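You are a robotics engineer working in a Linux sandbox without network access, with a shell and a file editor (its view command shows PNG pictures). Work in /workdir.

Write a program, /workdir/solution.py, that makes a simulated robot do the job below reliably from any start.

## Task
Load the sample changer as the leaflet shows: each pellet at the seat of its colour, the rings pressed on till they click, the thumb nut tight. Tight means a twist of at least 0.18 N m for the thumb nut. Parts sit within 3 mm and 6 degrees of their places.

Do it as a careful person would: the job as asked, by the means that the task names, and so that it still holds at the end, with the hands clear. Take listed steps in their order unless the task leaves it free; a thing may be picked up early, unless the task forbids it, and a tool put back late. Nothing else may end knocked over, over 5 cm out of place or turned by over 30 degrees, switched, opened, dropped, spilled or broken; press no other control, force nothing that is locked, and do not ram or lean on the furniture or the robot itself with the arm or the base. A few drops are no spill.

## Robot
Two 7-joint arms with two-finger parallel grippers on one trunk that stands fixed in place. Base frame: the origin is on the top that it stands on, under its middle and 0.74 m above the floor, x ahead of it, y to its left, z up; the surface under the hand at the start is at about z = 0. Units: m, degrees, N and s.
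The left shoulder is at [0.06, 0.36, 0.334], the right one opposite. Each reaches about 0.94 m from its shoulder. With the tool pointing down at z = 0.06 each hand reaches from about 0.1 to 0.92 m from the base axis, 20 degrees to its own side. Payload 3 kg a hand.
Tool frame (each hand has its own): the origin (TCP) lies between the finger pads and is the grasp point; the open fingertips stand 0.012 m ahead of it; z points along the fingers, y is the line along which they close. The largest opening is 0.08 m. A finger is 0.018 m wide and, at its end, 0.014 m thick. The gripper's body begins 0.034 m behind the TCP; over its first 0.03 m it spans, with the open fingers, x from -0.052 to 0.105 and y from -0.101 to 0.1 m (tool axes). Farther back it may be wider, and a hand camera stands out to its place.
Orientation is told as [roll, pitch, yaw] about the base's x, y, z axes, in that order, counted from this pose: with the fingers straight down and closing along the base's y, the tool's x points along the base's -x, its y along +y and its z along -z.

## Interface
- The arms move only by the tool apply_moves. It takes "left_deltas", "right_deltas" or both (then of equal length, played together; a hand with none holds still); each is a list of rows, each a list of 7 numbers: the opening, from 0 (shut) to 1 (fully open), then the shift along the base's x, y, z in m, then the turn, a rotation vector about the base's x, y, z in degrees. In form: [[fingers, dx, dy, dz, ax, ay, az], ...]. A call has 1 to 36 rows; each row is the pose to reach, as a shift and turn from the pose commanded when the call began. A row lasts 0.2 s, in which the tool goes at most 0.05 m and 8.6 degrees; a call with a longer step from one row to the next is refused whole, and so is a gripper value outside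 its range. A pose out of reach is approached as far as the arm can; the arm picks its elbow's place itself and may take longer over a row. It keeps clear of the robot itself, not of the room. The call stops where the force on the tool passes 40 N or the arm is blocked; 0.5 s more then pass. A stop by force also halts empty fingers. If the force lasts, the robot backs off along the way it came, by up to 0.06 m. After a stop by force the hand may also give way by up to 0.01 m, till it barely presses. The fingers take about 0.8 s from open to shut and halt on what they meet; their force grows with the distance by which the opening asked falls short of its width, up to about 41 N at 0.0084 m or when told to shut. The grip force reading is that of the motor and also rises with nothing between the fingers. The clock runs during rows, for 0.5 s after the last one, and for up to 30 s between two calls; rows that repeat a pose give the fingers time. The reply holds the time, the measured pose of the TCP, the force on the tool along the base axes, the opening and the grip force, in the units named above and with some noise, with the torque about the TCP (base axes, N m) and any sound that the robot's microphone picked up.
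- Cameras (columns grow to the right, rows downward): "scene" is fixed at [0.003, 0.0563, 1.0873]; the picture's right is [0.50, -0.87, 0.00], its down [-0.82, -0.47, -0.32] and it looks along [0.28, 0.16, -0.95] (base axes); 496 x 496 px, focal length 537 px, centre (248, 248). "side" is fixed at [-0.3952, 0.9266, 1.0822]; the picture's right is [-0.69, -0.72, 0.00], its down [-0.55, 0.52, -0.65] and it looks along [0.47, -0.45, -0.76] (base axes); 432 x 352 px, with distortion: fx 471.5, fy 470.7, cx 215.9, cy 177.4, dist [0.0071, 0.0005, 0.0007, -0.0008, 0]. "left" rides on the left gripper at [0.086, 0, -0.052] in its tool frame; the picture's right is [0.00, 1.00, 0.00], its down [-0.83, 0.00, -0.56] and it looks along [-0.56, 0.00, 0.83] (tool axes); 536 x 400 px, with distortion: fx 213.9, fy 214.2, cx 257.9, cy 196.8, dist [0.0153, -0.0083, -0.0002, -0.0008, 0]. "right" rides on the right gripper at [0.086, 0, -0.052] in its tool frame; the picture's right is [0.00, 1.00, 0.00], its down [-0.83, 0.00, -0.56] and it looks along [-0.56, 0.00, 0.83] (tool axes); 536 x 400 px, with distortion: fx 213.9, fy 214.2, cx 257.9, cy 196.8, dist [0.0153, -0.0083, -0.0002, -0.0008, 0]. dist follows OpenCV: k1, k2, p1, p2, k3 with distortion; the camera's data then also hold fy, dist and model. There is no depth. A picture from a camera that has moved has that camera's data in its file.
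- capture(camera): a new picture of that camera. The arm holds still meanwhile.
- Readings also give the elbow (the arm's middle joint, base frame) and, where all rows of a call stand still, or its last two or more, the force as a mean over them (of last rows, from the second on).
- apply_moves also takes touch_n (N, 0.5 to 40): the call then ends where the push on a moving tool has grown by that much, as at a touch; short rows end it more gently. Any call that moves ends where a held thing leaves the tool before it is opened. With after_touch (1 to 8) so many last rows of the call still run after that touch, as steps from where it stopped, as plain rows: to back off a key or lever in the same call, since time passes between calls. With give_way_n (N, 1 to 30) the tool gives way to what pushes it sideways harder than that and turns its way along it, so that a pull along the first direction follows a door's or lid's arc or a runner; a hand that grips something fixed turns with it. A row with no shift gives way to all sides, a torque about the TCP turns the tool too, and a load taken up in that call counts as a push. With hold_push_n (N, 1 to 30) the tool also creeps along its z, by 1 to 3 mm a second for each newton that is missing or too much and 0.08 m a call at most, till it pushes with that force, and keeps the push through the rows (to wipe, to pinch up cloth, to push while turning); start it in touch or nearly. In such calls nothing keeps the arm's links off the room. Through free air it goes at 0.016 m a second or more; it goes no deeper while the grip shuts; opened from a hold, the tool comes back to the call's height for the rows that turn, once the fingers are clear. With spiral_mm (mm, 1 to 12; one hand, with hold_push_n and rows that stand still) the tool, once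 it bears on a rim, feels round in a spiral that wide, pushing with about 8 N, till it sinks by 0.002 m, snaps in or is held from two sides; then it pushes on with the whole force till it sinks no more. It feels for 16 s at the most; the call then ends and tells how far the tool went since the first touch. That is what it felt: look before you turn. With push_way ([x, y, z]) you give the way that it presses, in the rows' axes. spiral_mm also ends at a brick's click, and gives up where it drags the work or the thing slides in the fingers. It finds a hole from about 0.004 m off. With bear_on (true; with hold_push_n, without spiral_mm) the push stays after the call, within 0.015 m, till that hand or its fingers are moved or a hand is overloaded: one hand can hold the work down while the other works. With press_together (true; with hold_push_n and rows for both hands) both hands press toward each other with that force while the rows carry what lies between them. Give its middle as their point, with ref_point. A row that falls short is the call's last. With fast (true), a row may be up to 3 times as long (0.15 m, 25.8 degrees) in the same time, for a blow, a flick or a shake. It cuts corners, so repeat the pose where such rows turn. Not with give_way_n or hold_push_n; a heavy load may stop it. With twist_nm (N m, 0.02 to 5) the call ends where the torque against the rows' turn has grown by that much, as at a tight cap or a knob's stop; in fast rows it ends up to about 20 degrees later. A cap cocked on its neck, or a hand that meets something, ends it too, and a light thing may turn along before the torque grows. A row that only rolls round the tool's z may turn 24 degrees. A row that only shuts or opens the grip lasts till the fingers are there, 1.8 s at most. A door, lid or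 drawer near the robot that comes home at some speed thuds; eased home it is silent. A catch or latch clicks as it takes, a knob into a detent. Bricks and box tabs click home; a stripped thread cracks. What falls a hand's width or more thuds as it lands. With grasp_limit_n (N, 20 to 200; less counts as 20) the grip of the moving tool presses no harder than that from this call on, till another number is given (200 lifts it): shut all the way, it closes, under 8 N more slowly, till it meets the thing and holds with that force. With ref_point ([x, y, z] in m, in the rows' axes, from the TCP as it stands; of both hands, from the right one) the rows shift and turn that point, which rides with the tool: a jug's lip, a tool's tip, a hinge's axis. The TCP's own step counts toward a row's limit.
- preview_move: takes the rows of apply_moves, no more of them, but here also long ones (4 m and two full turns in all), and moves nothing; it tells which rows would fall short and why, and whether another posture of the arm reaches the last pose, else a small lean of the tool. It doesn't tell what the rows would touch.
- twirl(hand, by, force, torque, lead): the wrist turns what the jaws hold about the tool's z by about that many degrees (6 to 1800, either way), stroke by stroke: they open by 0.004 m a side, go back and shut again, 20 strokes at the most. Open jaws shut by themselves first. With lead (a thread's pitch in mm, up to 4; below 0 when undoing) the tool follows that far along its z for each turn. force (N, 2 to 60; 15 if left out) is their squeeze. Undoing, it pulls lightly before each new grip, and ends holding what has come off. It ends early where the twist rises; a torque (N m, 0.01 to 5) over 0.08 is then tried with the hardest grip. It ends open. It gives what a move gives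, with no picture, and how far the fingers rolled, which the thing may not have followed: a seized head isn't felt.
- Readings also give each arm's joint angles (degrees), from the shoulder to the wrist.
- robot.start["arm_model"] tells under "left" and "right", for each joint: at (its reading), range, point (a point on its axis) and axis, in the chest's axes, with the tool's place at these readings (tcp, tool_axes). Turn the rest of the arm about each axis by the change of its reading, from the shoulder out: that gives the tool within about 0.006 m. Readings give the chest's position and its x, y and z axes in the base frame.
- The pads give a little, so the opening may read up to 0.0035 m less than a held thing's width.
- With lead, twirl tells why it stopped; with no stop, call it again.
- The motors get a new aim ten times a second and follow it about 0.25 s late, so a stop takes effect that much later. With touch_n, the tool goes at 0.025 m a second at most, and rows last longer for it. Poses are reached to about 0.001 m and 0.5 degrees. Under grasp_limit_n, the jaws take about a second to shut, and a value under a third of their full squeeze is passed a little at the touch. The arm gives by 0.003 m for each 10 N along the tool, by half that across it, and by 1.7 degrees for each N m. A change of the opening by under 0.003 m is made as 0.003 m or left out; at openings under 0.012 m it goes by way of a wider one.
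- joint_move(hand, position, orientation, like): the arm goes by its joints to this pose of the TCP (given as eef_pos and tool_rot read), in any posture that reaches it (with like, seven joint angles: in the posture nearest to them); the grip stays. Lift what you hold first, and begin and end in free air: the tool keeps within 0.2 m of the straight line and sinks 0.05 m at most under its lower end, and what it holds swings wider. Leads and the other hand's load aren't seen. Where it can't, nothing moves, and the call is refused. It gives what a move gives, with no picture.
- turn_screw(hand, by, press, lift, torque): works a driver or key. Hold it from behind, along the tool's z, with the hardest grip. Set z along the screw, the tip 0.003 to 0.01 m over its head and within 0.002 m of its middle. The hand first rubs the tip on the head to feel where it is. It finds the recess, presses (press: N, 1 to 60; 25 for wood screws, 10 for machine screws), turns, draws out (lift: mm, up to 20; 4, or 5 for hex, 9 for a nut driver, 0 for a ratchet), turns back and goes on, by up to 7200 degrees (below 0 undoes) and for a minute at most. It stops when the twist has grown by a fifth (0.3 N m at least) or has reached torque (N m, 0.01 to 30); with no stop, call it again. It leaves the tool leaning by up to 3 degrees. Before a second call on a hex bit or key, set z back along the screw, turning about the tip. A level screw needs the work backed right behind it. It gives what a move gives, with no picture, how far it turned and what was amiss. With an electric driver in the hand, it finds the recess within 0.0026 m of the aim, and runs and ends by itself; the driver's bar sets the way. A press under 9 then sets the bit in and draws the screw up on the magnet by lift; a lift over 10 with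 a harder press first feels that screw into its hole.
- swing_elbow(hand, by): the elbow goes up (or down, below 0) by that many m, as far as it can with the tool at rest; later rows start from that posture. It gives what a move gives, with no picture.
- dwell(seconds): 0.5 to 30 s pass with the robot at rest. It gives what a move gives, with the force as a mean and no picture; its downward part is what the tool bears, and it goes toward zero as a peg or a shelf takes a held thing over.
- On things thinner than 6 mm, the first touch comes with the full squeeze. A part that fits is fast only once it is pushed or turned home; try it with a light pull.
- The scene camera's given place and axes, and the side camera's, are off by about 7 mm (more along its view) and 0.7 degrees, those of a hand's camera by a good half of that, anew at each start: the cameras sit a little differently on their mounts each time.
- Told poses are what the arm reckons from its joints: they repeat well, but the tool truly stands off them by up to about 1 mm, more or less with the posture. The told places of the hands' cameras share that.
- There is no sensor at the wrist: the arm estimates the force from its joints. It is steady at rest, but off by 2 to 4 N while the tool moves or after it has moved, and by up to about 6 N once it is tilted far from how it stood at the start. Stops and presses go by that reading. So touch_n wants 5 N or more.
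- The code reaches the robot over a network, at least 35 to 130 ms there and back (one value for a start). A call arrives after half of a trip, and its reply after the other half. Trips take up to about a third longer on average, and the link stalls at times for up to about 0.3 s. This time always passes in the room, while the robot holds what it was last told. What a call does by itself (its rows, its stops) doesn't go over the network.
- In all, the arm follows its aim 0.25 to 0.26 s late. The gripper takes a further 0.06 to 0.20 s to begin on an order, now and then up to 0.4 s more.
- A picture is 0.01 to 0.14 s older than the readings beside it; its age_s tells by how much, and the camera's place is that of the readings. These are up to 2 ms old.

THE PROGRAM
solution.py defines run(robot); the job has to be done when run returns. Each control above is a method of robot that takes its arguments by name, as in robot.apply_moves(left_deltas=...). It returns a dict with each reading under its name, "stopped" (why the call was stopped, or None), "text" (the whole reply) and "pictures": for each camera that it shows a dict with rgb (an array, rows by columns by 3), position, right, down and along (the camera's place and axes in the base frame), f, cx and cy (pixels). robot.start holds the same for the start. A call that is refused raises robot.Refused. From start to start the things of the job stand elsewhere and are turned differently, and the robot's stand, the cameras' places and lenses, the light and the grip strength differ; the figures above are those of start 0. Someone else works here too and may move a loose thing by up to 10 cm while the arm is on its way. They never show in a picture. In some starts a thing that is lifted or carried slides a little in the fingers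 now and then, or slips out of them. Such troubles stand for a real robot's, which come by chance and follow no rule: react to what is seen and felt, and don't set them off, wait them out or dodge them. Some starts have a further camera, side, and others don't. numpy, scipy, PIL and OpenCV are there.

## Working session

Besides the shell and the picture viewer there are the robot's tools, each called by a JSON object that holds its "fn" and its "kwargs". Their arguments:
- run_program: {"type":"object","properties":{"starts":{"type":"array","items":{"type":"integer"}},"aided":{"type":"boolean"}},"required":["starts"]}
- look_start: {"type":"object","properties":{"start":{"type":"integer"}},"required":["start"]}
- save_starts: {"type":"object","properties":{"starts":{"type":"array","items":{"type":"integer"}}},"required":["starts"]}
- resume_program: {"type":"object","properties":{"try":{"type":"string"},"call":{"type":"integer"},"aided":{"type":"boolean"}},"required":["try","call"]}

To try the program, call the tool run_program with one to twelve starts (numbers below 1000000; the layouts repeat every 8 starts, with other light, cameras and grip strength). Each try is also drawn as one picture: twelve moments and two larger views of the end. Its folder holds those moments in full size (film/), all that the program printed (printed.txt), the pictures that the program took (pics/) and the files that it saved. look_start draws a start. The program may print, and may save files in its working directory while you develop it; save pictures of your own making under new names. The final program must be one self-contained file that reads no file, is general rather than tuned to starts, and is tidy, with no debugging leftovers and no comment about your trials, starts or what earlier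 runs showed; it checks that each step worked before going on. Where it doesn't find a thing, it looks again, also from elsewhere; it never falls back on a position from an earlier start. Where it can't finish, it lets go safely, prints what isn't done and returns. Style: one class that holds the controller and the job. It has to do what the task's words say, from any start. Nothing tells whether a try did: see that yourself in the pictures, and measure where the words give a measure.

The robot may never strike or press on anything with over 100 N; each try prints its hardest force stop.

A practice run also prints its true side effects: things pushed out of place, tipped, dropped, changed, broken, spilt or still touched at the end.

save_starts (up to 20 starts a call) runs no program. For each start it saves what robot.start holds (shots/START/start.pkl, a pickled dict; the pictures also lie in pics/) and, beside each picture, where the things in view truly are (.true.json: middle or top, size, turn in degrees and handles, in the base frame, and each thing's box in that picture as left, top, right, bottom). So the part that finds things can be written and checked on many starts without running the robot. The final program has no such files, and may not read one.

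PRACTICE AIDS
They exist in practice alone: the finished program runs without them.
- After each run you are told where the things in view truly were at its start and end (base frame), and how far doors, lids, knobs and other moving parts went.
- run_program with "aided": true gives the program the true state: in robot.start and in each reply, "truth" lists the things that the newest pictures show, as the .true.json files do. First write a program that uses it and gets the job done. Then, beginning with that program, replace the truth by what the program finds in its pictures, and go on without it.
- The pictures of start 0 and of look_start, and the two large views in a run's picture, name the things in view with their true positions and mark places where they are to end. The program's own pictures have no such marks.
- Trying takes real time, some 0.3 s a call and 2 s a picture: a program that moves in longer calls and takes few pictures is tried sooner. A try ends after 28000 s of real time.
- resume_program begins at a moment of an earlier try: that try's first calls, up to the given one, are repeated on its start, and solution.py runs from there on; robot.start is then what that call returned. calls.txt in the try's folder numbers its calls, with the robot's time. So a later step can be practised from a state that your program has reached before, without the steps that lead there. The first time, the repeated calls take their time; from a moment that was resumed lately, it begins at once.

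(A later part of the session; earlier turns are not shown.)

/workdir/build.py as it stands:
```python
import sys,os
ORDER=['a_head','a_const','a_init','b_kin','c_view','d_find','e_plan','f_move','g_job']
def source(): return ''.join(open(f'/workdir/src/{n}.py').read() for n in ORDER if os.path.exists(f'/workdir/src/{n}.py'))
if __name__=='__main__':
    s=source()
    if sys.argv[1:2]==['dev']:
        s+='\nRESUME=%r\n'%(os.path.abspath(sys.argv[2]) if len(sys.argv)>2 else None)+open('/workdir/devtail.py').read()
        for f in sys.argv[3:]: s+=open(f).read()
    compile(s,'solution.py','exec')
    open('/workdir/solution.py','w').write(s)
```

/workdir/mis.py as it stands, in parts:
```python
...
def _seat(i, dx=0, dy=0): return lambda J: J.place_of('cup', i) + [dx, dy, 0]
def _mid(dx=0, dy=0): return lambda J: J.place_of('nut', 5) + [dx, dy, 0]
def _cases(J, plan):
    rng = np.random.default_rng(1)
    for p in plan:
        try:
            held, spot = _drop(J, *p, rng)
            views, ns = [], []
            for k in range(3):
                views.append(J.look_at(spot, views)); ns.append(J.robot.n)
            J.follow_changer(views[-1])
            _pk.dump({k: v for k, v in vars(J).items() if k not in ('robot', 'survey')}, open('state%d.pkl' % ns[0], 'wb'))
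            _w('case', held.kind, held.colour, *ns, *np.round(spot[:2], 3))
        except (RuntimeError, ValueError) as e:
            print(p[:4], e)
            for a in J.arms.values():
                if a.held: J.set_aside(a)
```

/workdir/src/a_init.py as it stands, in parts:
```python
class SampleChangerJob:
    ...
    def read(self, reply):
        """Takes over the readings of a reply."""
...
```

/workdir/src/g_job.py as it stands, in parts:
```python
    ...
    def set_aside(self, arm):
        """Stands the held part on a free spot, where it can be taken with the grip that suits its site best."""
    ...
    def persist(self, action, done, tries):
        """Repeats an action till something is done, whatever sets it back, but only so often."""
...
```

```bash
cd /workdir; cat src/e_plan.py; sed -n 1,128p src/d_find.py
```

```text
    # ---------------------------------------------------------------- free room

    def other(self, arm):
        return self.arms[HANDS[arm.name == HANDS[0]]]

    def load_balls(self, held, sheet=True):
        """Balls that fill a held part, in the tool frame."""
        shape = SHAPES[held.kind]
        size = min(shape.radius, shape.height / 2 + 0.003)
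        centres = [self.circle(shape.radius - 0.85 * size, z, 8)[0]
                   for z in np.linspace(0.6 * size, shape.height - 0.6 * size, 1 + round(shape.height / 0.015))]
        if held.kind == "cover" and sheet:
            centres += [self.circle(radius, 0.004, round(radius * 330))[0] for radius in (0.038, 0.06, 0.079)]
        centres = self.held_points(held.grip, np.vstack(centres)) @ TOOL_DOWN
        return np.c_[centres, np.full(len(centres), size)]

    def body(self, arm, q, width, held=None):
        """Centres and radii of the balls round an arm with its fingers and its load."""
        centres, radii = self.balls(arm, q)
        pos, rot = self.tool_pose(arm, q)
        more = np.vstack([self.finger_balls(width)] + ([self.load_balls(held)] if held else []))
        ends = pos[:, None] + more[:, :3] @ rot.transpose(0, 2, 1)
        return np.concatenate([centres, ends], 1), np.r_[radii, more[:, 3]]

    def loose_columns(self, without=None):
        """The loose parts as upright cylinders (x, y, radius, top)."""
        columns = []
        for part in self.parts:
            if part is not without:
                shape, (x, y, z) = SHAPES[part.kind], part.foot
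                columns.append([x, y, shape.radius + min(part.error, 0.004), z + shape.height])
                if part.kind == "cover":
                    columns.append([x, y, COVER_RADIUS, z + 0.004])
        return np.reshape(columns, (-1, 4))

    def columns(self, without=None):
        """All that stands on the table, but for the leaflet, as upright cylinders."""
        if self.changer is None:
            return self.loose_columns(without)
        pose = self.changer.pose
        top = SHAPES["cover"].rest + 0.004 if "cover" in self.sites[STUD] else PLATE_TOP
        seats = [[x, y, SEAT_OUTER, SEAT_TOP] for x, y, _ in self.seat_centres(pose)]
        return np.vstack([self.loose_columns(without), [*pose[:2], PLATE_RADIUS, top], seats,
                          self.changer_columns(pose, without)])

    @staticmethod
    def ball_gap(centres, radii, others, sizes):
        """Per posture, the least gap between its balls and some fixed ones."""
        gaps = (cdist(centres.reshape(-1, 3), others) - sizes).min(1).reshape(centres.shape[:2])
        return (gaps - radii).min(1)

    def arm_gap(self, arm, centres, radii):
        """Per posture of the other arm's balls, the room to spare toward this arm as it stands."""
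        own, sizes = self.body(arm, arm.q[None], arm.width, arm.held)
        return self.ball_gap(centres, radii, own[0], self.padded(sizes))

    @staticmethod
    def padded(radii):
        """The radii of an arm's balls with the room that the other arm leaves round them."""
        return radii + np.where(np.arange(len(radii)) < ELBOW_BALL, BODY_MARGIN, ARM_MARGIN)

    def gaps(self, arm, q, width, held=None, without=None, working=False):
        """Per posture, the room to spare toward the robot and the room, and the gap to the job's things.

        While working, the other arm counts as out of the way and the fingertips may skim what is below them.
        """
        centres, radii = self.body(arm, q, width, held)
        other, hand = self.other(arm), len(ARM_BALLS)
        fingers = hand + len(HAND_BALLS)
        load = fingers + 2 * len(FINGER_BALLS)
        pos, rot = self.tool_pose(arm, q)
        berths = np.vstack([FOOT_BERTH + [*each.shoulder[:2], 0, 0] for each in (arm, other)])
        feet = np.vstack([arm.foot[arm.foot[:, 2] < 0.15], other.foot])
        spare = [self.ball_gap(pos[:, None] + HAND_BERTH[:, :3] @ rot.transpose(0, 2, 1), HAND_BERTH[:, 3],
                               berths[:, :3], berths[:, 3])]
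        for fixed, margin, last in ((STAND_BALLS, STAND_MARGIN, None), (feet, BODY_MARGIN, None), (berths, 0, hand)):
            spare.append(self.ball_gap(centres[:, ELBOW_BALL:last], radii[ELBOW_BALL:last],
                                       fixed[:, :3], fixed[:, 3] + margin))
        if not working:
            spare.append(self.arm_gap(other, centres, radii))
        between = np.linalg.norm(centres[:, WRIST_BALL:, None] - centres[:, None, :11], axis=3)
        spare.append((between - radii[WRIST_BALL:, None] - radii[:11]).min((1, 2)) - BODY_MARGIN)
        local = (centres - self.table.centre) @ self.table.axes
        bottoms = centres[..., 2] - radii
        spare.append((TABLE_SIZE[0] / 2 - local[..., 0] - radii).min(1) - WALL_MARGIN)
        overhang = (abs(local[..., :2]) - np.array(TABLE_SIZE) / 2).max(2)
        spare.append(np.maximum(0.16 - overhang, np.minimum(bottoms - 0.28, 0.5 - overhang)).min(1))
        spare.append(bottoms[:, ELBOW_BALL:hand].min(1) - 0.05)
        wide, deep, high = LEAFLET_SIZE
        if self.leaflet is None:
            beyond = np.maximum(bottoms - high - 0.01, -0.1 - local[..., 0] - radii)
            spare.append(beyond[:, ELBOW_BALL:].min(1) - LEAFLET_MARGIN)
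        else:
            x, y, z = np.moveaxis((centres - self.leaflet.foot) @ self.leaflet.axes, 2, 0)
            slope = np.max([(z * deep - x * high) / np.hypot(deep, high), z - high, x - deep - 0.04], 0)
            side = abs(y) - wide / 2
            outside = np.hypot(slope.clip(0), side.clip(0)) + np.maximum(slope, side).clip(None, 0)
            spare.append((outside - radii).min(1) - LEAFLET_MARGIN)
        columns = np.vstack([[0, 0, 9, 0 if working else SHAPES["spacer"].height], self.columns(without)])
        centres[:, fingers:load, 2] += 0.007 * working
        ends = centres[:, 18:].reshape(-1, 3)
        side, above = cdist(ends[:, :2], columns[:, :2]) - columns[:, 2], ends[:, 2:] - columns[:, 3]
        outside = (np.hypot(side.clip(0), above.clip(0)) + np.maximum(side, above).clip(None, 0)).min(1)
        return np.min(spare, 0), (outside.reshape(len(q), len(radii) - 18) - radii[18:]).min(1)

    # ---------------------------------------------------------------- planning

    def strain(self, arm, q):
        """How awkward postures are: near a joint's stop, near a singular pose, or with the elbow swung far."""
        weakest = np.linalg.svd(self.jacobian(q) * np.repeat([1, 0.3], 3)[:, None], compute_uv=False)[:, -1]
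        return (3 * (1 - self.leeway(arm, q) / 0.3).clip(0) ** 2 + 4 * (1 - weakest / 0.09).clip(0) ** 2
                + 0.4 * abs(q[:, 4]) + 0.2 * abs(q[:, 2]))

    def approaches(self, arm, foot, grip, width, rise, held=None, without=None, slant=False):
        """Postures from which the hand can come down by rise till a gripped part stands at foot.

        It comes straight down, or with slant along the fingers. Gives the postures above and below,
        and what each costs, the cheapest first.
        """
        lean = -grip[3]
        if abs(lean) < 0.05:
            top = self.rolled(arm, self.postures(arm, foot + (rise - grip[2]) * UP, TOOL_DOWN))
        else:
            yaws = np.radians(np.arange(0, 360, 4 if self.off_centre(grip) else 10))
            tools = [self.attitude(yaw, lean) for yaw in yaws]
            top = np.vstack([self.postures(arm, foot + rise * (-tool[:, 2] if slant else UP)
                                           - tool @ TOOL_DOWN @ grip[:3], tool, 0.4) for tool in tools])
        way = self.tool_pose(arm, top)[1][:, :, 2] if slant else -UP
        return self.descents(arm, top, rise * way, width, held, without, 0.003 * slant)

    def descents(self, arm, top, way, width, held=None, without=None, thrift=0.0):
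        """Those of the postures from which a straight way down is free; as approaches.

        As a last resort, the margins may be cut by thrift.
        """
        middle = self.follow(arm, top, way / 2, 2)
        bottom = self.follow(arm, middle, way / 2, 2)
        drift = self.tool_pose(arm, bottom)[0] - self.tool_pose(arm, top)[0] - way
        good = (np.minimum(self.leeway(arm, top), self.leeway(arm, bottom)) > 0.035)
        good &= (np.linalg.norm(drift, axis=1) < 0.004) & (abs(bottom - top).max(1) < 0.6)
        spare, gap = np.ones(len(top)), np.ones(len(top))
        for q, load in ((bottom, None), (top, held), (middle, None)):
            if good.any():
                more = self.gaps(arm, q[good], width, load, without, working=True)
                spare[good], gap[good] = np.minimum(spare[good], more[0]), np.minimum(gap[good], more[1])
                good &= (spare > -thrift) & (gap > 0.001 - thrift)
        top, bottom, spare, gap = top[good], bottom[good], spare[good], gap[good]
        cost = self.strain(arm, bottom) + 2 * (1 - spare / 0.04).clip(0) ** 2 + 8 * (1 - spare / 0.013).clip(0)
        cost += 3 * (1 - gap / 0.008).clip(0) ** 2 + 3000 * (0.001 - gap).clip(0) + self.bad_luck(arm, top)
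        order = np.argsort(cost)
        return Bag(top=top[order], bottom=bottom[order], cost=cost[order])

    def bad_luck(self, arm, q):
        """A cost for postures, and for poses of the tool, like those from which something went wrong before."""
        (pos, rot), (places, turns) = self.tool_pose(arm, q), self.tool_pose(arm, arm.shunned)
        alike = (cdist(pos, places) < 0.015) & (cdist(rot.reshape(-1, 9), turns.reshape(-1, 9)) < 0.3)
        return 3 * (self.distances(q, arm.shunned) < 0.3).sum(1) + 5 * alike.sum(1)

    @staticmethod
    def distances(first, second):
        return cdist(first * JOINT_WEIGHTS, second * JOINT_WEIGHTS)

    def stations(self, arm):
        """Postures with the tool pointing down, spread over the arm's reach: to pass, to look and to wait."""
        if arm.stations is None:
            found = []
            while len(found) < 600:
                away, angle = self.random.uniform(0.12, 0.72), self.random.uniform(-np.pi, np.pi)
                pos = np.array([away * np.cos(angle), away * np.sin(angle), self.random.uniform(0.09, 0.48)])
                pos[:2] += arm.shoulder[:2]
                if self.on_table(pos) or (away < 0.4 and pos[2] > 0.33):
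                    q = self.postures(arm, pos, TOOL_DOWN)
                    q[:, 6] = self.random.uniform(arm.low[6] + 0.3, arm.high[6] - 0.3, len(q))
                    found += list(q[np.argsort(self.strain(arm, q) + self.random.uniform(0, 2.5, len(q)))[:2]])
            arm.stations = np.array(found)
        return arm.stations

    def passage(self, arm, ends, slack):
        """A function that tells, per pair of postures, what share of the straight joint move between them is free.

        Near the given ends of a route, less room will do. The slack is how much more than there the tool may lean;
        it also limits how high a part is carried.
        """
        width = max(arm.width, arm.fingers * FULL_OPENING)
        spare, gap = self.gaps(arm, ends, width, arm.held)
        pos, rot = self.tool_pose(arm, ends)
        steepest = np.arccos(-rot[:, 2, 2].clip(-1, 1)).max() + slack
        highest = pos[:, 2].max() + (0.6 * slack ** 2 if arm.held else 1)

        def free(q):
            near = (1 - self.distances(q, ends) / 0.3).clip(0)
            least_spare = 0.012 + (near * (spare - 0.016)).clip(None, 0).min(1)
            least_gap = 0.018 + (near * (gap - 0.022)).clip(None, 0).min(1)
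            has_spare, has_gap = self.gaps(arm, q, width, arm.held)
            pos, rot = self.tool_pose(arm, q)
            modest = (-rot[:, 2, 2] > np.cos(steepest)) & (pos[:, 2] < highest)
            return (has_spare > least_spare) & (has_gap > least_gap) & modest

        def advance(first, second):
            first, way = np.broadcast_arrays(first, second - first)
            steps = 0.025 / (np.linalg.norm(way * JOINT_WEIGHTS, axis=1) + 1e-9)
            shares, going = np.zeros(len(way)), np.arange(len(way))
            while len(going):
                ahead = (shares[going, None] + steps[going, None] * np.arange(1, 9)).clip(0, 1)
                q = first[going, None] + ahead[..., None] * way[going, None]
                passed = free(q.reshape(-1, 7)).reshape(-1, 8).cumprod(1)
                shares[going] = np.maximum(shares[going], (ahead * passed).max(1))
                going = going[(passed[:, -1] > 0) & (shares[going] < 1)]
            return shares

        return advance

    def waypoints(self, arm, trees, effort):
        """Postures to grow the search trees toward: first the goals, then detours over the direct way, then any."""
        start, goal = trees[0].q[0], trees[1].q[0]
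        if effort == 0:
            return trees[1].q[:4]
        if effort < 3:
            line = np.linspace(start, goal, 5)
            line = np.vstack([line, np.c_[line[1:4, :6], [start[6], start[6], goal[6]]]])
            return np.vstack([self.follow(arm, line, rise * effort ** 2 * UP, 6) for rise in (0.03, 0.06)])
        grown = np.vstack([self.random.choice(tree.q, 7) for tree in trees])
        grown = self.follow(arm, grown + self.random.normal(0, 0.25, grown.shape), 0.05 * UP)
        return np.vstack([grown, self.random.choice(self.stations(arm), 12), self.random.uniform(
            arm.low, arm.high, (3, 7))])

    def route(self, arm, goals, costs, slack, patience):
        """Postures to pass on straight joint moves to one of some goals, the cheapest first; or None."""
        advance = self.passage(arm, np.vstack([arm.q, goals]), slack)
        trees = [Bag(q=arm.q[None], parent=[-1], cost=np.zeros(1)), Bag(q=goals, parent=[-1] * len(goals), cost=costs)]
        for effort in range(patience):
            targets = self.waypoints(arm, trees, effort).clip(arm.low + 0.04, arm.high - 0.04)
            tips = {}
            for side in (0, 1) if effort % 2 == 0 else (1, 0):
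                tree = trees[side]
                near = (self.distances(targets, tree.q) + (0.9 if effort < 3 else 0.05) * tree.cost).argmin(1)
                shares = advance(tree.q[near], targets)
                targets = tree.q[near] + shares[:, None] * (targets - tree.q[near])
                lengths = np.linalg.norm((targets - tree.q[near]) * JOINT_WEIGHTS, axis=1)
                tips[side] = len(tree.q) + np.arange(len(targets))
                tree.q, tree.cost = np.vstack([tree.q, targets]), np.r_[tree.cost, tree.cost[near] + lengths + 0.05]
                tree.parent += list(near)
            if (shares == 1).any():
                best = np.where(shares == 1, trees[0].cost[tips[0]] + trees[1].cost[tips[1]], np.inf).argmin()
                halves = [self.branch(trees[side], tips[side][best]) for side in (0, 1)]
                path = halves[0][::-1] + halves[1][1:]
                return self.shortened(self.shortened(path[::-1], advance)[::-1], advance)[1:]
        return None

    @staticmethod
    def branch(tree, node):
        """The postures from a node of a search tree back to its root."""
        path = []
        while node >= 0:
            path.append(tree.q[node])
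            node = tree.parent[node]
        return path

    @staticmethod
    def shortened(path, advance):
        """A path with its corners cut."""
        kept, rest = [path[0]], np.array(path[1:])
        while len(rest):
            skip = np.flatnonzero(advance(kept[-1], rest) == 1).max(initial=0)
            corner = rest[skip]
            rest = rest[skip + 1:]
            if len(rest):
                beyond = np.linspace(corner, rest[0], 6)[:-1]
                corner = beyond[np.flatnonzero(advance(kept[-1], beyond) == 1).max(initial=0)]
            kept.append(corner)
        return kept

    # ---------------------------------------------------------------- fitting outlines

    def nearest_edges(self, view, pixels, normals, reach, rising=False):
        """The strongest edge within reach of each pixel along its normal, and its contrast.

        With rising, only steps from a deep colour to a pale one count.
        """
        offsets = np.arange(-reach - 1.5, reach + 1.6, 0.5)
        profile = self.sample(view.smooth, pixels[:, None] + normals[:, None] * offsets[:, None])
        if rising:
            profile = profile.min(2)
            steps = profile[:, 4:] - profile[:, :-4]
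        else:
            steps = np.linalg.norm(profile[:, 4:] - profile[:, :-4], axis=2) / np.sqrt(3)
        offsets, rows = offsets[2:-2], np.arange(len(pixels))
        peaks = (steps[:, 1:-1] >= steps[:, 2:]) & (steps[:, 1:-1] > steps[:, :-2])
        best = 1 + (peaks * steps[:, 1:-1] * np.exp(-0.7 * (offsets[1:-1] / reach) ** 2)).argmax(1)
        before, peak, after = steps[rows, best - 1], steps[rows, best], steps[rows, best + 1]
        shift = offsets[best] + 0.25 * ((before - after) / np.minimum(before - 2 * peak + after, -1e-6)).clip(-1, 1)
        found = pixels + normals * shift[:, None]
        floor = 3 + 0.04 * profile.reshape(len(pixels), -1).mean(1)
        contrast = np.where(peaks[rows, best - 1] & (self.sample(view.clear, found) > 0.99), peak, 0)
        return found, (contrast / floor - 1).clip(0, 1)

    def fit(self, views, outline, image_of, guess, spread, reaches, rising=False):
        """Fits a model's parameters to the edges in some views.

        outline(view, parameters) gives the model's edge points and their directions in its own frame,
        image_of(view, parameters, points) their pixels; spread is how far each parameter may be off.
        Returns the parameters, the share of the unhidden outline that lies on edges, and their errors.
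        """
        guess, spread = np.array(guess, float), np.array(spread, float)
        best = guess
        for reach in reaches:
            matches, seen = [], 0
            for view in views:
                points, directions = outline(view, best)
                pixels = image_of(view, best, points)
                along = image_of(view, best, points + 1e-3 * directions) - pixels
                normals = along[:, ::-1] * [-1, 1] / (np.linalg.norm(along, axis=1)[:, None] + 1e-9)
                found, weights = self.nearest_edges(view, pixels, normals, reach, rising)
                seen += (self.sample(view.clear, pixels) > 0.99).sum()
                use = weights > 0
                matches.append((view, points[use], found[use], normals[use], weights[use]))
            weights = np.concatenate([match[4] for match in matches])

            def misses(parameters):
                return np.concatenate([((image_of(view, parameters, points) - found) * normals).sum(1)
                                       for view, points, found, normals, _ in matches])

            scale = max(0.35, reach / 4)
            for _ in range(4):
                miss = misses(best)
                slopes = np.stack([(misses(best + step) - miss) * 1e3 for step in np.diag(spread) * 1e-3], 1)
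                trust = weights / (1 + (miss / scale) ** 2) / (9 * scale ** 2)
                normal = slopes.T @ (slopes * trust[:, None]) + np.eye(len(best))
                best = best - spread * np.linalg.solve(normal, slopes.T @ (trust * miss) + (best - guess) / spread)
        support = (weights * (abs(misses(best)) < 0.8)).sum() / max(seen, 20)
        return best, support, spread * np.sqrt(np.diag(np.linalg.inv(normal)))

    @staticmethod
    def circle(radius, z, count=48):
        """Points of a level circle about the origin, and their anticlockwise directions."""
        angles = np.linspace(0, 2 * np.pi, count, endpoint=False)
        out = np.c_[np.cos(angles), np.sin(angles), np.zeros(count)]
        return out * radius + z * UP, np.cross(UP, out)

    @staticmethod
    def screened(eye, points, columns):
        """Whether upright cylinders (x, y, radius, top) stand between an eye and the points."""
        columns = np.reshape(columns, (-1, 4))
        sight = eye - points
        rise = (columns[:, 3] - points[:, 2:]) / np.maximum(sight[:, 2:], 1e-6)
        offsets = columns[:, :2] - points[:, None, :2]
        nearest = np.einsum("nck,nk->nc", offsets, sight[:, :2]) / ((sight[:, :2] ** 2).sum(1)[:, None] + 1e-9)
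        gaps = offsets - np.minimum(nearest.clip(0), rise)[..., None] * sight[:, None, :2]
        return ((rise > 0) & (np.linalg.norm(gaps, axis=2) < columns[:, 2])).any(1)

    @staticmethod
    def hue_and_chroma(rgb):
        rgb = np.asarray(rgb, np.float32)
        hsv = cv2.cvtColor(rgb.reshape(-1, 1, 3), cv2.COLOR_RGB2HSV).reshape(rgb.shape)
        return hsv[..., 0], hsv[..., 1] * hsv[..., 2] / (hsv[..., 2] + 10)

    @staticmethod
    def hue_gaps(hue):
        return abs((np.asarray(hue)[..., None] - list(HUES.values()) + 180) % 360 - 180)

    # ---------------------------------------------------------------- the changer

    def seat_centres(self, pose=(0, 0, 0)):
        angles = pose[2] + np.arange(5) * 2 * np.pi / 5
        return np.c_[pose[0] + SEAT_CIRCLE * np.cos(angles), pose[1] + SEAT_CIRCLE * np.sin(angles), np.zeros(5)]

    def changer_columns(self, pose=(0, 0, 0), without=None):
        """The stud and what the changer holds so far, as upright cylinders (x, y, radius, top)."""
        columns = [[pose[0], pose[1], 0.004, STUD_TOP]]
        for site, centre in zip(self.sites, [*self.seat_centres(pose), pose]):
            columns += [[centre[0], centre[1], SHAPES[kind].radius, SHAPES[kind].rest + SHAPES[kind].height]
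                        for kind in site if kind != without]
        return np.array(columns)

    def changer_outline(self, view, pose):
        """The borders of the coloured seats that show, each running with the colour on its left."""
        eye = (view.pos - [pose[0], pose[1], 0]) @ self.turn("z", pose[2])
        points, directions = [], []
        for site, centre in zip(self.sites, self.seat_centres()):
            for radius, outward in [(SEAT_OUTER, 1)] + ([] if site else [(SEAT_INNER, -1)]):
                rim, along = self.circle(radius, 0)
                wall_shows = outward * ((eye - centre - rim) * rim).sum(1) > 0
                points.append(centre + rim + np.outer(np.where(wall_shows, PLATE_TOP, SEAT_TOP), UP))
                directions.append(outward * along)
        points, directions = np.vstack(points), np.vstack(directions)
        shows = ~self.screened(eye, points, self.changer_columns() + [0, 0, 0.0015, 0])
        return points[shows], directions[shows]

    def image_of_changer(self, view, pose, points):
        return self.image_on_table(view, pose, points + pose[3] * UP)

    def fit_changer(self, view, pose, rough=False):
        """The changer's x, y, angle and apparent lift in one view, and the share of its outline that fits."""
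        spread, reaches = ((0.005, 0.005, 0.05, 0.005), (5, 3, 2, 1.5)) if rough else (
            (0.002, 0.002, 0.02, 0.001), (3, 2, 1.5))
        pose, support, errors = self.fit([view], self.changer_outline, self.image_of_changer, pose, spread, reaches,
                                         rising=True)
        return pose, support * (errors[:2].max() < 0.4 * spread[0])
```

```bash
cd /workdir; cat vw.py rp.py; rm -f tmp/a.png; H=70 S=3 C=3 python vw.py 025_start104 44:0.427,0.662,0.02 48:0.427,0.662,0.02 53:0.427,0.662,0.02 90:0.329,0.065,0.008 94:0.329,0.065,0.008 99:0.329,0.065,0.008 120:0.187,0.785,0.006 124:0.187,0.785,0.006 129:0.187,0.785,0.006 150:0.464,-0.204,0.01 154:0.464,-0.204,0.01 159:0.464,-0.204,0.01
```

```text
from rp import *
run=sys.argv[1];ims=[]
half=int(os.environ.get('H',80));sc=int(os.environ.get('S',3))
for a in sys.argv[2:]:
    n=int(a.split(':')[0]);J,v=view_at(run,n)
    im=up(u8(v,False),sc)
    if ':' in a: p=[float(x) for x in a.split(':')[1].split(',')]
    else: p=v.tool_pos+v.tool_rot[:,2]*.015
    ims.append(lab(crop(J,v,im,p,half,sc).copy(),str(n)))
tile(ims,int(os.environ.get('C',3)),'tmp/a.png')
"""replay helpers"""
from lib import *
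import re,os
def records(run):
    out=[]
    with open(f'/workdir/runs/{run}/rec.pkl','rb') as f:
        while True:
            try: out.append(pickle.load(f))
            except EOFError: return out
def dec(o):
    if not isinstance(o,dict): return o
    o=dict(o);o['pictures']={k:dict(p,rgb=cv2.imdecode(p['rgb'],1)) for k,p in o.get('pictures',{}).items()};return o
def state(run,n):
    ns=sorted(int(re.findall(r'state(\d+)',f)[0]) for f in glob.glob(f'/workdir/runs/{run}/state*.pkl'))
    m=max([k for k in ns if k<=n] or [ns[0]])
    J=SampleChangerJob.__new__(SampleChangerJob);vars(J).update(pickle.load(open(f'/workdir/runs/{run}/state{m}.pkl','rb')))
    return J,m
_R={}
def recs(run):
    if run not in _R: _R.clear();_R[run]=records(run)
    return _R[run]
def view_at(run,n,held=None):
    R=recs(run);J,m=state(run,n);J.robot=Bag(start=dec(R[0][2]),Refused=RuntimeError)
    for k in range(max(n-12,0),n+1):
        if isinstance(R[k][2],dict): J.read(R[k][2])
    cam=R[n][1]['camera']
    if held is not None: J.arms[cam].held=held
    return J,J.make_view(cam,dec(R[n][2])['pictures'][cam])
def crop(J,v,im,p,half=70,sc=3):
    c=J.project(v,np.array(p,float)).astype(int);im=np.pad(im,((half*sc,)*2,(half*sc,)*2,(0,0)));return im[c[1]*sc:(c[1]+2*half)*sc,c[0]*sc:(c[0]+2*half)*sc]
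```

View /workdir/tmp/a.png

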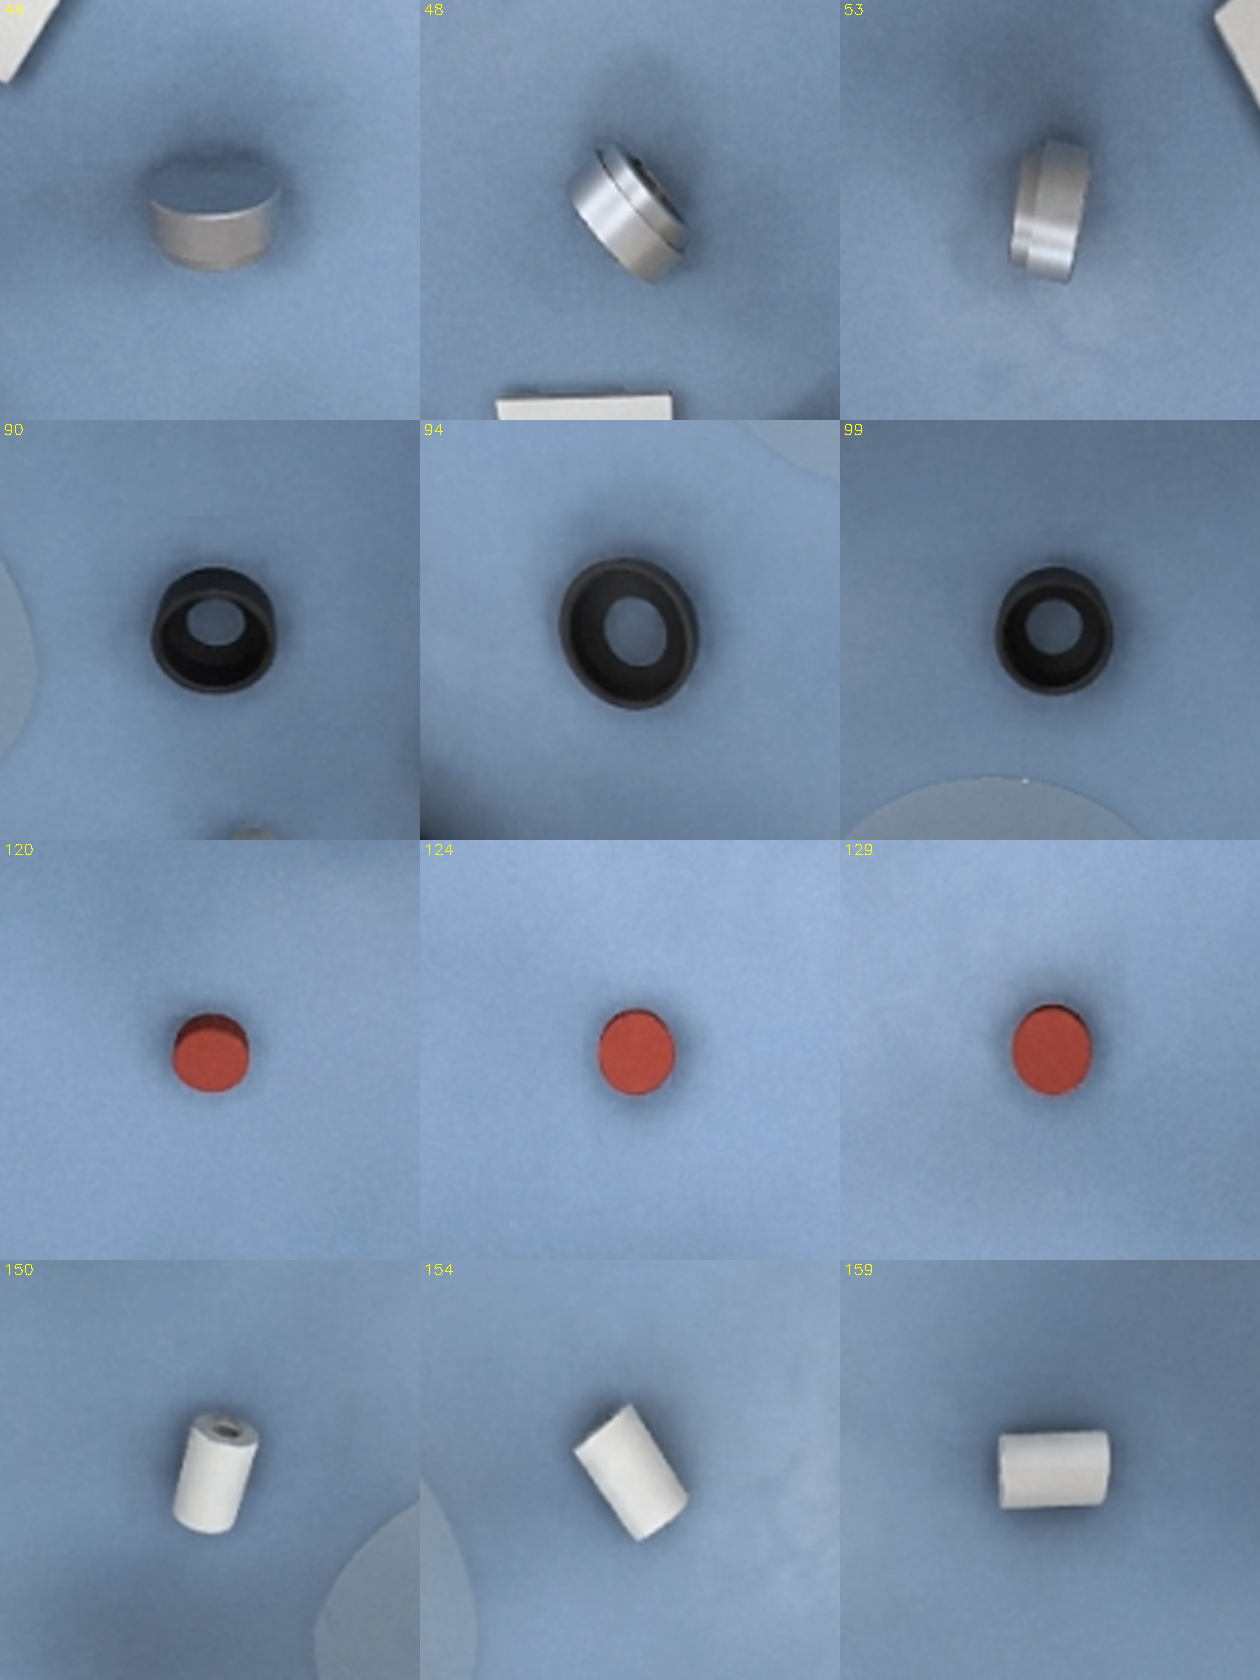

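```bash
cd /workdir; cat > m2.py <<'E'
def mischief(J):
    _cases(J, [('cup', 0, 0, .075, _seat(0, .012, 0)), ('pellet', 0, 10, .11, _mid(0, .012)), ('ring', 0, 0, .1, _seat(3, 0, .02)),
               ('cup', 0, 25, .16, _mid(.0, -.015)), ('ring', 0, 0, .09, _mid(-.088, 0)), ('cup', 4, 72, .04, None), ('nut', 4, 72, .04, None)])
E
python - <<'E'
s=open('mis.py').read()
s=s.replace("""                if a.held: J.set_aside(a)""","""                if a.held: J.persist(lambda: J.set_aside(a), lambda: not a.held, 3)""")
open('mis.py','w').write(s)
E
python build.py dev runs/019_start104/state65.pkl mis.py m2.py; ls runs/019_start104/*.pkl | tr '\n' ' '
```

```text
runs/019_start104/rec.pkl runs/019_start104/state120.pkl runs/019_start104/state143.pkl runs/019_start104/state170.pkl runs/019_start104/state196.pkl runs/019_start104/state225.pkl runs/019_start104/state253.pkl runs/019_start104/state280.pkl runs/019_start104/state301.pkl runs/019_start104/state332.pkl runs/019_start104/state356.pkl runs/019_start104/state385.pkl runs/019_start104/state413.pkl runs/019_start104/state446.pkl runs/019_start104/state474.pkl runs/019_start104/state500.pkl runs/019_start104/state523.pkl runs/019_start104/state552.pkl runs/019_start104/state65.pkl runs/019_start104/state93.pkl 
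```

{"fn": "resume_program", "kwargs": {"try": "019_start104", "call": 65}}

```text
start 104: the program ran to its end; ended at 401 s after 183 calls; force stops 0; side effects: none; picture: runs/026_start104/film.png
truly, at the start (base frame, m): sample changer middle [0.237, 0.25, 0.046], turned -103.0 degrees; sample cup middle [0.214, 0.411, 0.01], turned -94.0 degrees; blue pellet middle [0.404, 0.387, 0.012], turned -91.0 degrees; sample cup middle [0.136, 0.476, 0.01], turned -80.0 degrees; red pellet middle [0.397, 0.558, 0.012], turned -91.0 degrees; sample cup middle [0.295, 0.576, 0.01], turned -92.0 degrees; green pellet middle [0.395, 0.33, 0.012], turned -91.0 degrees; sample cup middle [0.336, 0.642, 0.01], turned -117.0 degrees; yellow pellet middle [0.405, 0.501, 0.012], turned -91.0 degrees; sample cup middle [0.243, 0.707, 0.01], turned -108.0 degrees; purple pellet middle [0.396, 0.444, 0.012], turned -91.0 degrees; white spacer middle [0.416, 0.149, 0.017], turned -103.0 degrees; dust cover middle [0.425, -0.055, 0.009], turned -74.0 degrees; snap ring middle [0.088, 0.202, 0.008], turned 167.0 degrees; snap ring middle [0.26, -0.012, 0.008], turned -179.0 degrees; snap ring middle [0.085, 0.046, 0.008], turned 169.0 degrees
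truly, at the end (base frame, m): sample changer middle [0.237, 0.25, 0.046], turned -103.0 degrees; sample cup middle [0.214, 0.411, 0.01], turned -94.0 degrees; blue pellet middle [0.404, 0.387, 0.012], turned -91.0 degrees; sample cup middle [0.136, 0.476, 0.01], turned -80.0 degrees; red pellet middle [0.397, 0.558, 0.012], turned -91.0 degrees; sample cup middle [0.348, 0.08, 0.01], turned -122.0 degrees; green pellet middle [0.236, 0.307, 0.036], turned 63.0 degrees; sample cup middle [0.203, 0.248, 0.044], turned 0.0 degrees; yellow pellet middle [0.405, 0.501, 0.012], turned -91.0 degrees; sample cup middle [0.307, 0.274, 0.046], turned 62.0 degrees; purple pellet middle [0.396, 0.444, 0.012], turned -91.0 degrees; white spacer middle [0.416, 0.149, 0.017], turned -103.0 degrees; dust cover middle [0.425, -0.055, 0.009], turned -74.0 degrees; snap ring middle [0.088, 0.202, 0.008], turned 167.0 degrees; snap ring middle [0.26, -0.012, 0.008], turned -179.0 degrees; snap ring middle [0.085, 0.046, 0.008], turned 169.0 degrees
('ring', 0, 0, 0.1) the left arm finds no free way
('ring', 0, 0, 0.09) the right arm finds no free way
('cup', 4, 72, 0.04) the left arm finds no free way
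('nut', 4, 72, 0.04) the right arm finds no free way
calls 183 real 301 cpu 37
```

```bash
cd /workdir; grep -E "^(case|!|> [stm])" runs/026_start104/log.txt | cut -c1-150; grep -n -B12 -A6 "take (.*ring" runs/026_start104/log.txt | cut -c1-170 | sed -n 13,22p
```

```text
> take (left, {kind=cup colour=grey foot=[0.2432 0.7111 0.    ] score=0.1849 missed=0 error=0.01022}, [ 0.      0.     -0.0185  0.    ], 0)
> make_way (left, arr(2, 7))
> make_way (right, arr(2, 7))
case cup grey 30 34 38 0.305 0.274
> take (right, {kind=pellet colour=green foot=[0.3949 0.3306 0.006 ] score=0.2319 missed=0 error=0.002169}, [ 0.      0.     -0.0175  0.    ], 4)
> make_way (right, arr(2, 7))
> make_way (right, arr(2, 7))
> make_way (right, arr(2, 7))
> make_way (right, arr(2, 7))
case pellet green 57 61 65 0.237 0.261
> take (left, {kind=ring colour=black foot=[ 0.2098 -0.168   0.    ] score=0.2423 missed=0 error=0.01044}, [ 0.     0.    -0.016  0.   ], 0)
> make_way (left, arr(2, 7))
> set_aside (left)
> take (left, {kind=cup colour=grey foot=[0.3372 0.6421 0.    ] score=0.2141 missed=0 error=0.00214}, [ 0.      0.     -0.0185  0.    ], 0)
> make_way (right, arr(2, 7))
case cup grey 111 116 120 0.237 0.235
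> take (right, {kind=ring colour=black foot=[0.32 0.08 0.  ] score=0.2 missed=0 error=0.003}, [ 0.     0.    -0.016  0.   ], 0)
> set_aside (right)
> take (left, {kind=cup colour=grey foot=[0.2948 0.5768 0.    ] score=0.1744 missed=0 error=0.001557}, [-0.0102  0.     -0.0178  0.5236], 0)
> set_aside (left)
> take (right, {kind=nut colour=black foot=[ 0.2744 -0.2233  0.    ] score=0.2182 missed=0 error=0.001558}, [-0.009   0.     -0.0156  0.5236], 5)
> set_aside (right)
> make_way (right, arr(2, 7))
84:> take (left, {kind=ring colour=black foot=[ 0.2098 -0.168   0.    ] score=0.2423 missed=0 error=0.01044}, [ 0.     0.    -0.016  0.   ], 0)
85-   #66 t217 r0.8 apply l n1 g0.70 d[0. 0. 0.]  -> [123.7 902.  363.4] [  0.1   0.  -93. ] F[ 1.5 -1.7  0.9] w0.0562  
86-> make_way (left, arr(2, 7))
87-   #67 t219 r1.3 joint r dq[0 0 0 0 0 0 0]  -> [ 524.1 -180.1  450.3] [  -0.1    0.  -167.6] F[ 0.5 -0.9 -0.4] w0.0800  
88-   #68 t222 r1.4 joint l dq[-2  1  1  0  1 -1 -1]  -> [531.1 467.7 512. ] [  -0.2   18.  -140. ] F[1.1 1.6 0.6] w0.0562  
89-   #69 t225 r1.1 joint l dq[-1  0  1  0  0  0  0]  -> [348.3 -67.8 266.6] [ -6.9   4.4 176.1] F[ 0.7 -0.4  0.5] w0.0562  
90-   #70 t226 r0.8 joint l dq[-2  0  2  0 -2  0  1]  -> [ 210.4 -167.3   71.4] [ -0.2   0.  167.9] F[0. 0. 1.] w0.0562  
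--
136- = look_at  -> view111 cpu1.6
137-> look_at ([0.2372 0.2346 0.    ], (view111))
```

```bash
cd /workdir; rm -f tmp/a.png; H=120 S=2 C=3 python vw.py 026_start104 30:0.26,0.26,0.04 34:0.26,0.26,0.04 38:0.26,0.26,0.04 57:0.237,0.26,0.04 61:0.237,0.26,0.04 65:0.237,0.26,0.04 111:0.237,0.25,0.04 116:0.237,0.25,0.04 120:0.237,0.25,0.04
```

```text
(no output)
```

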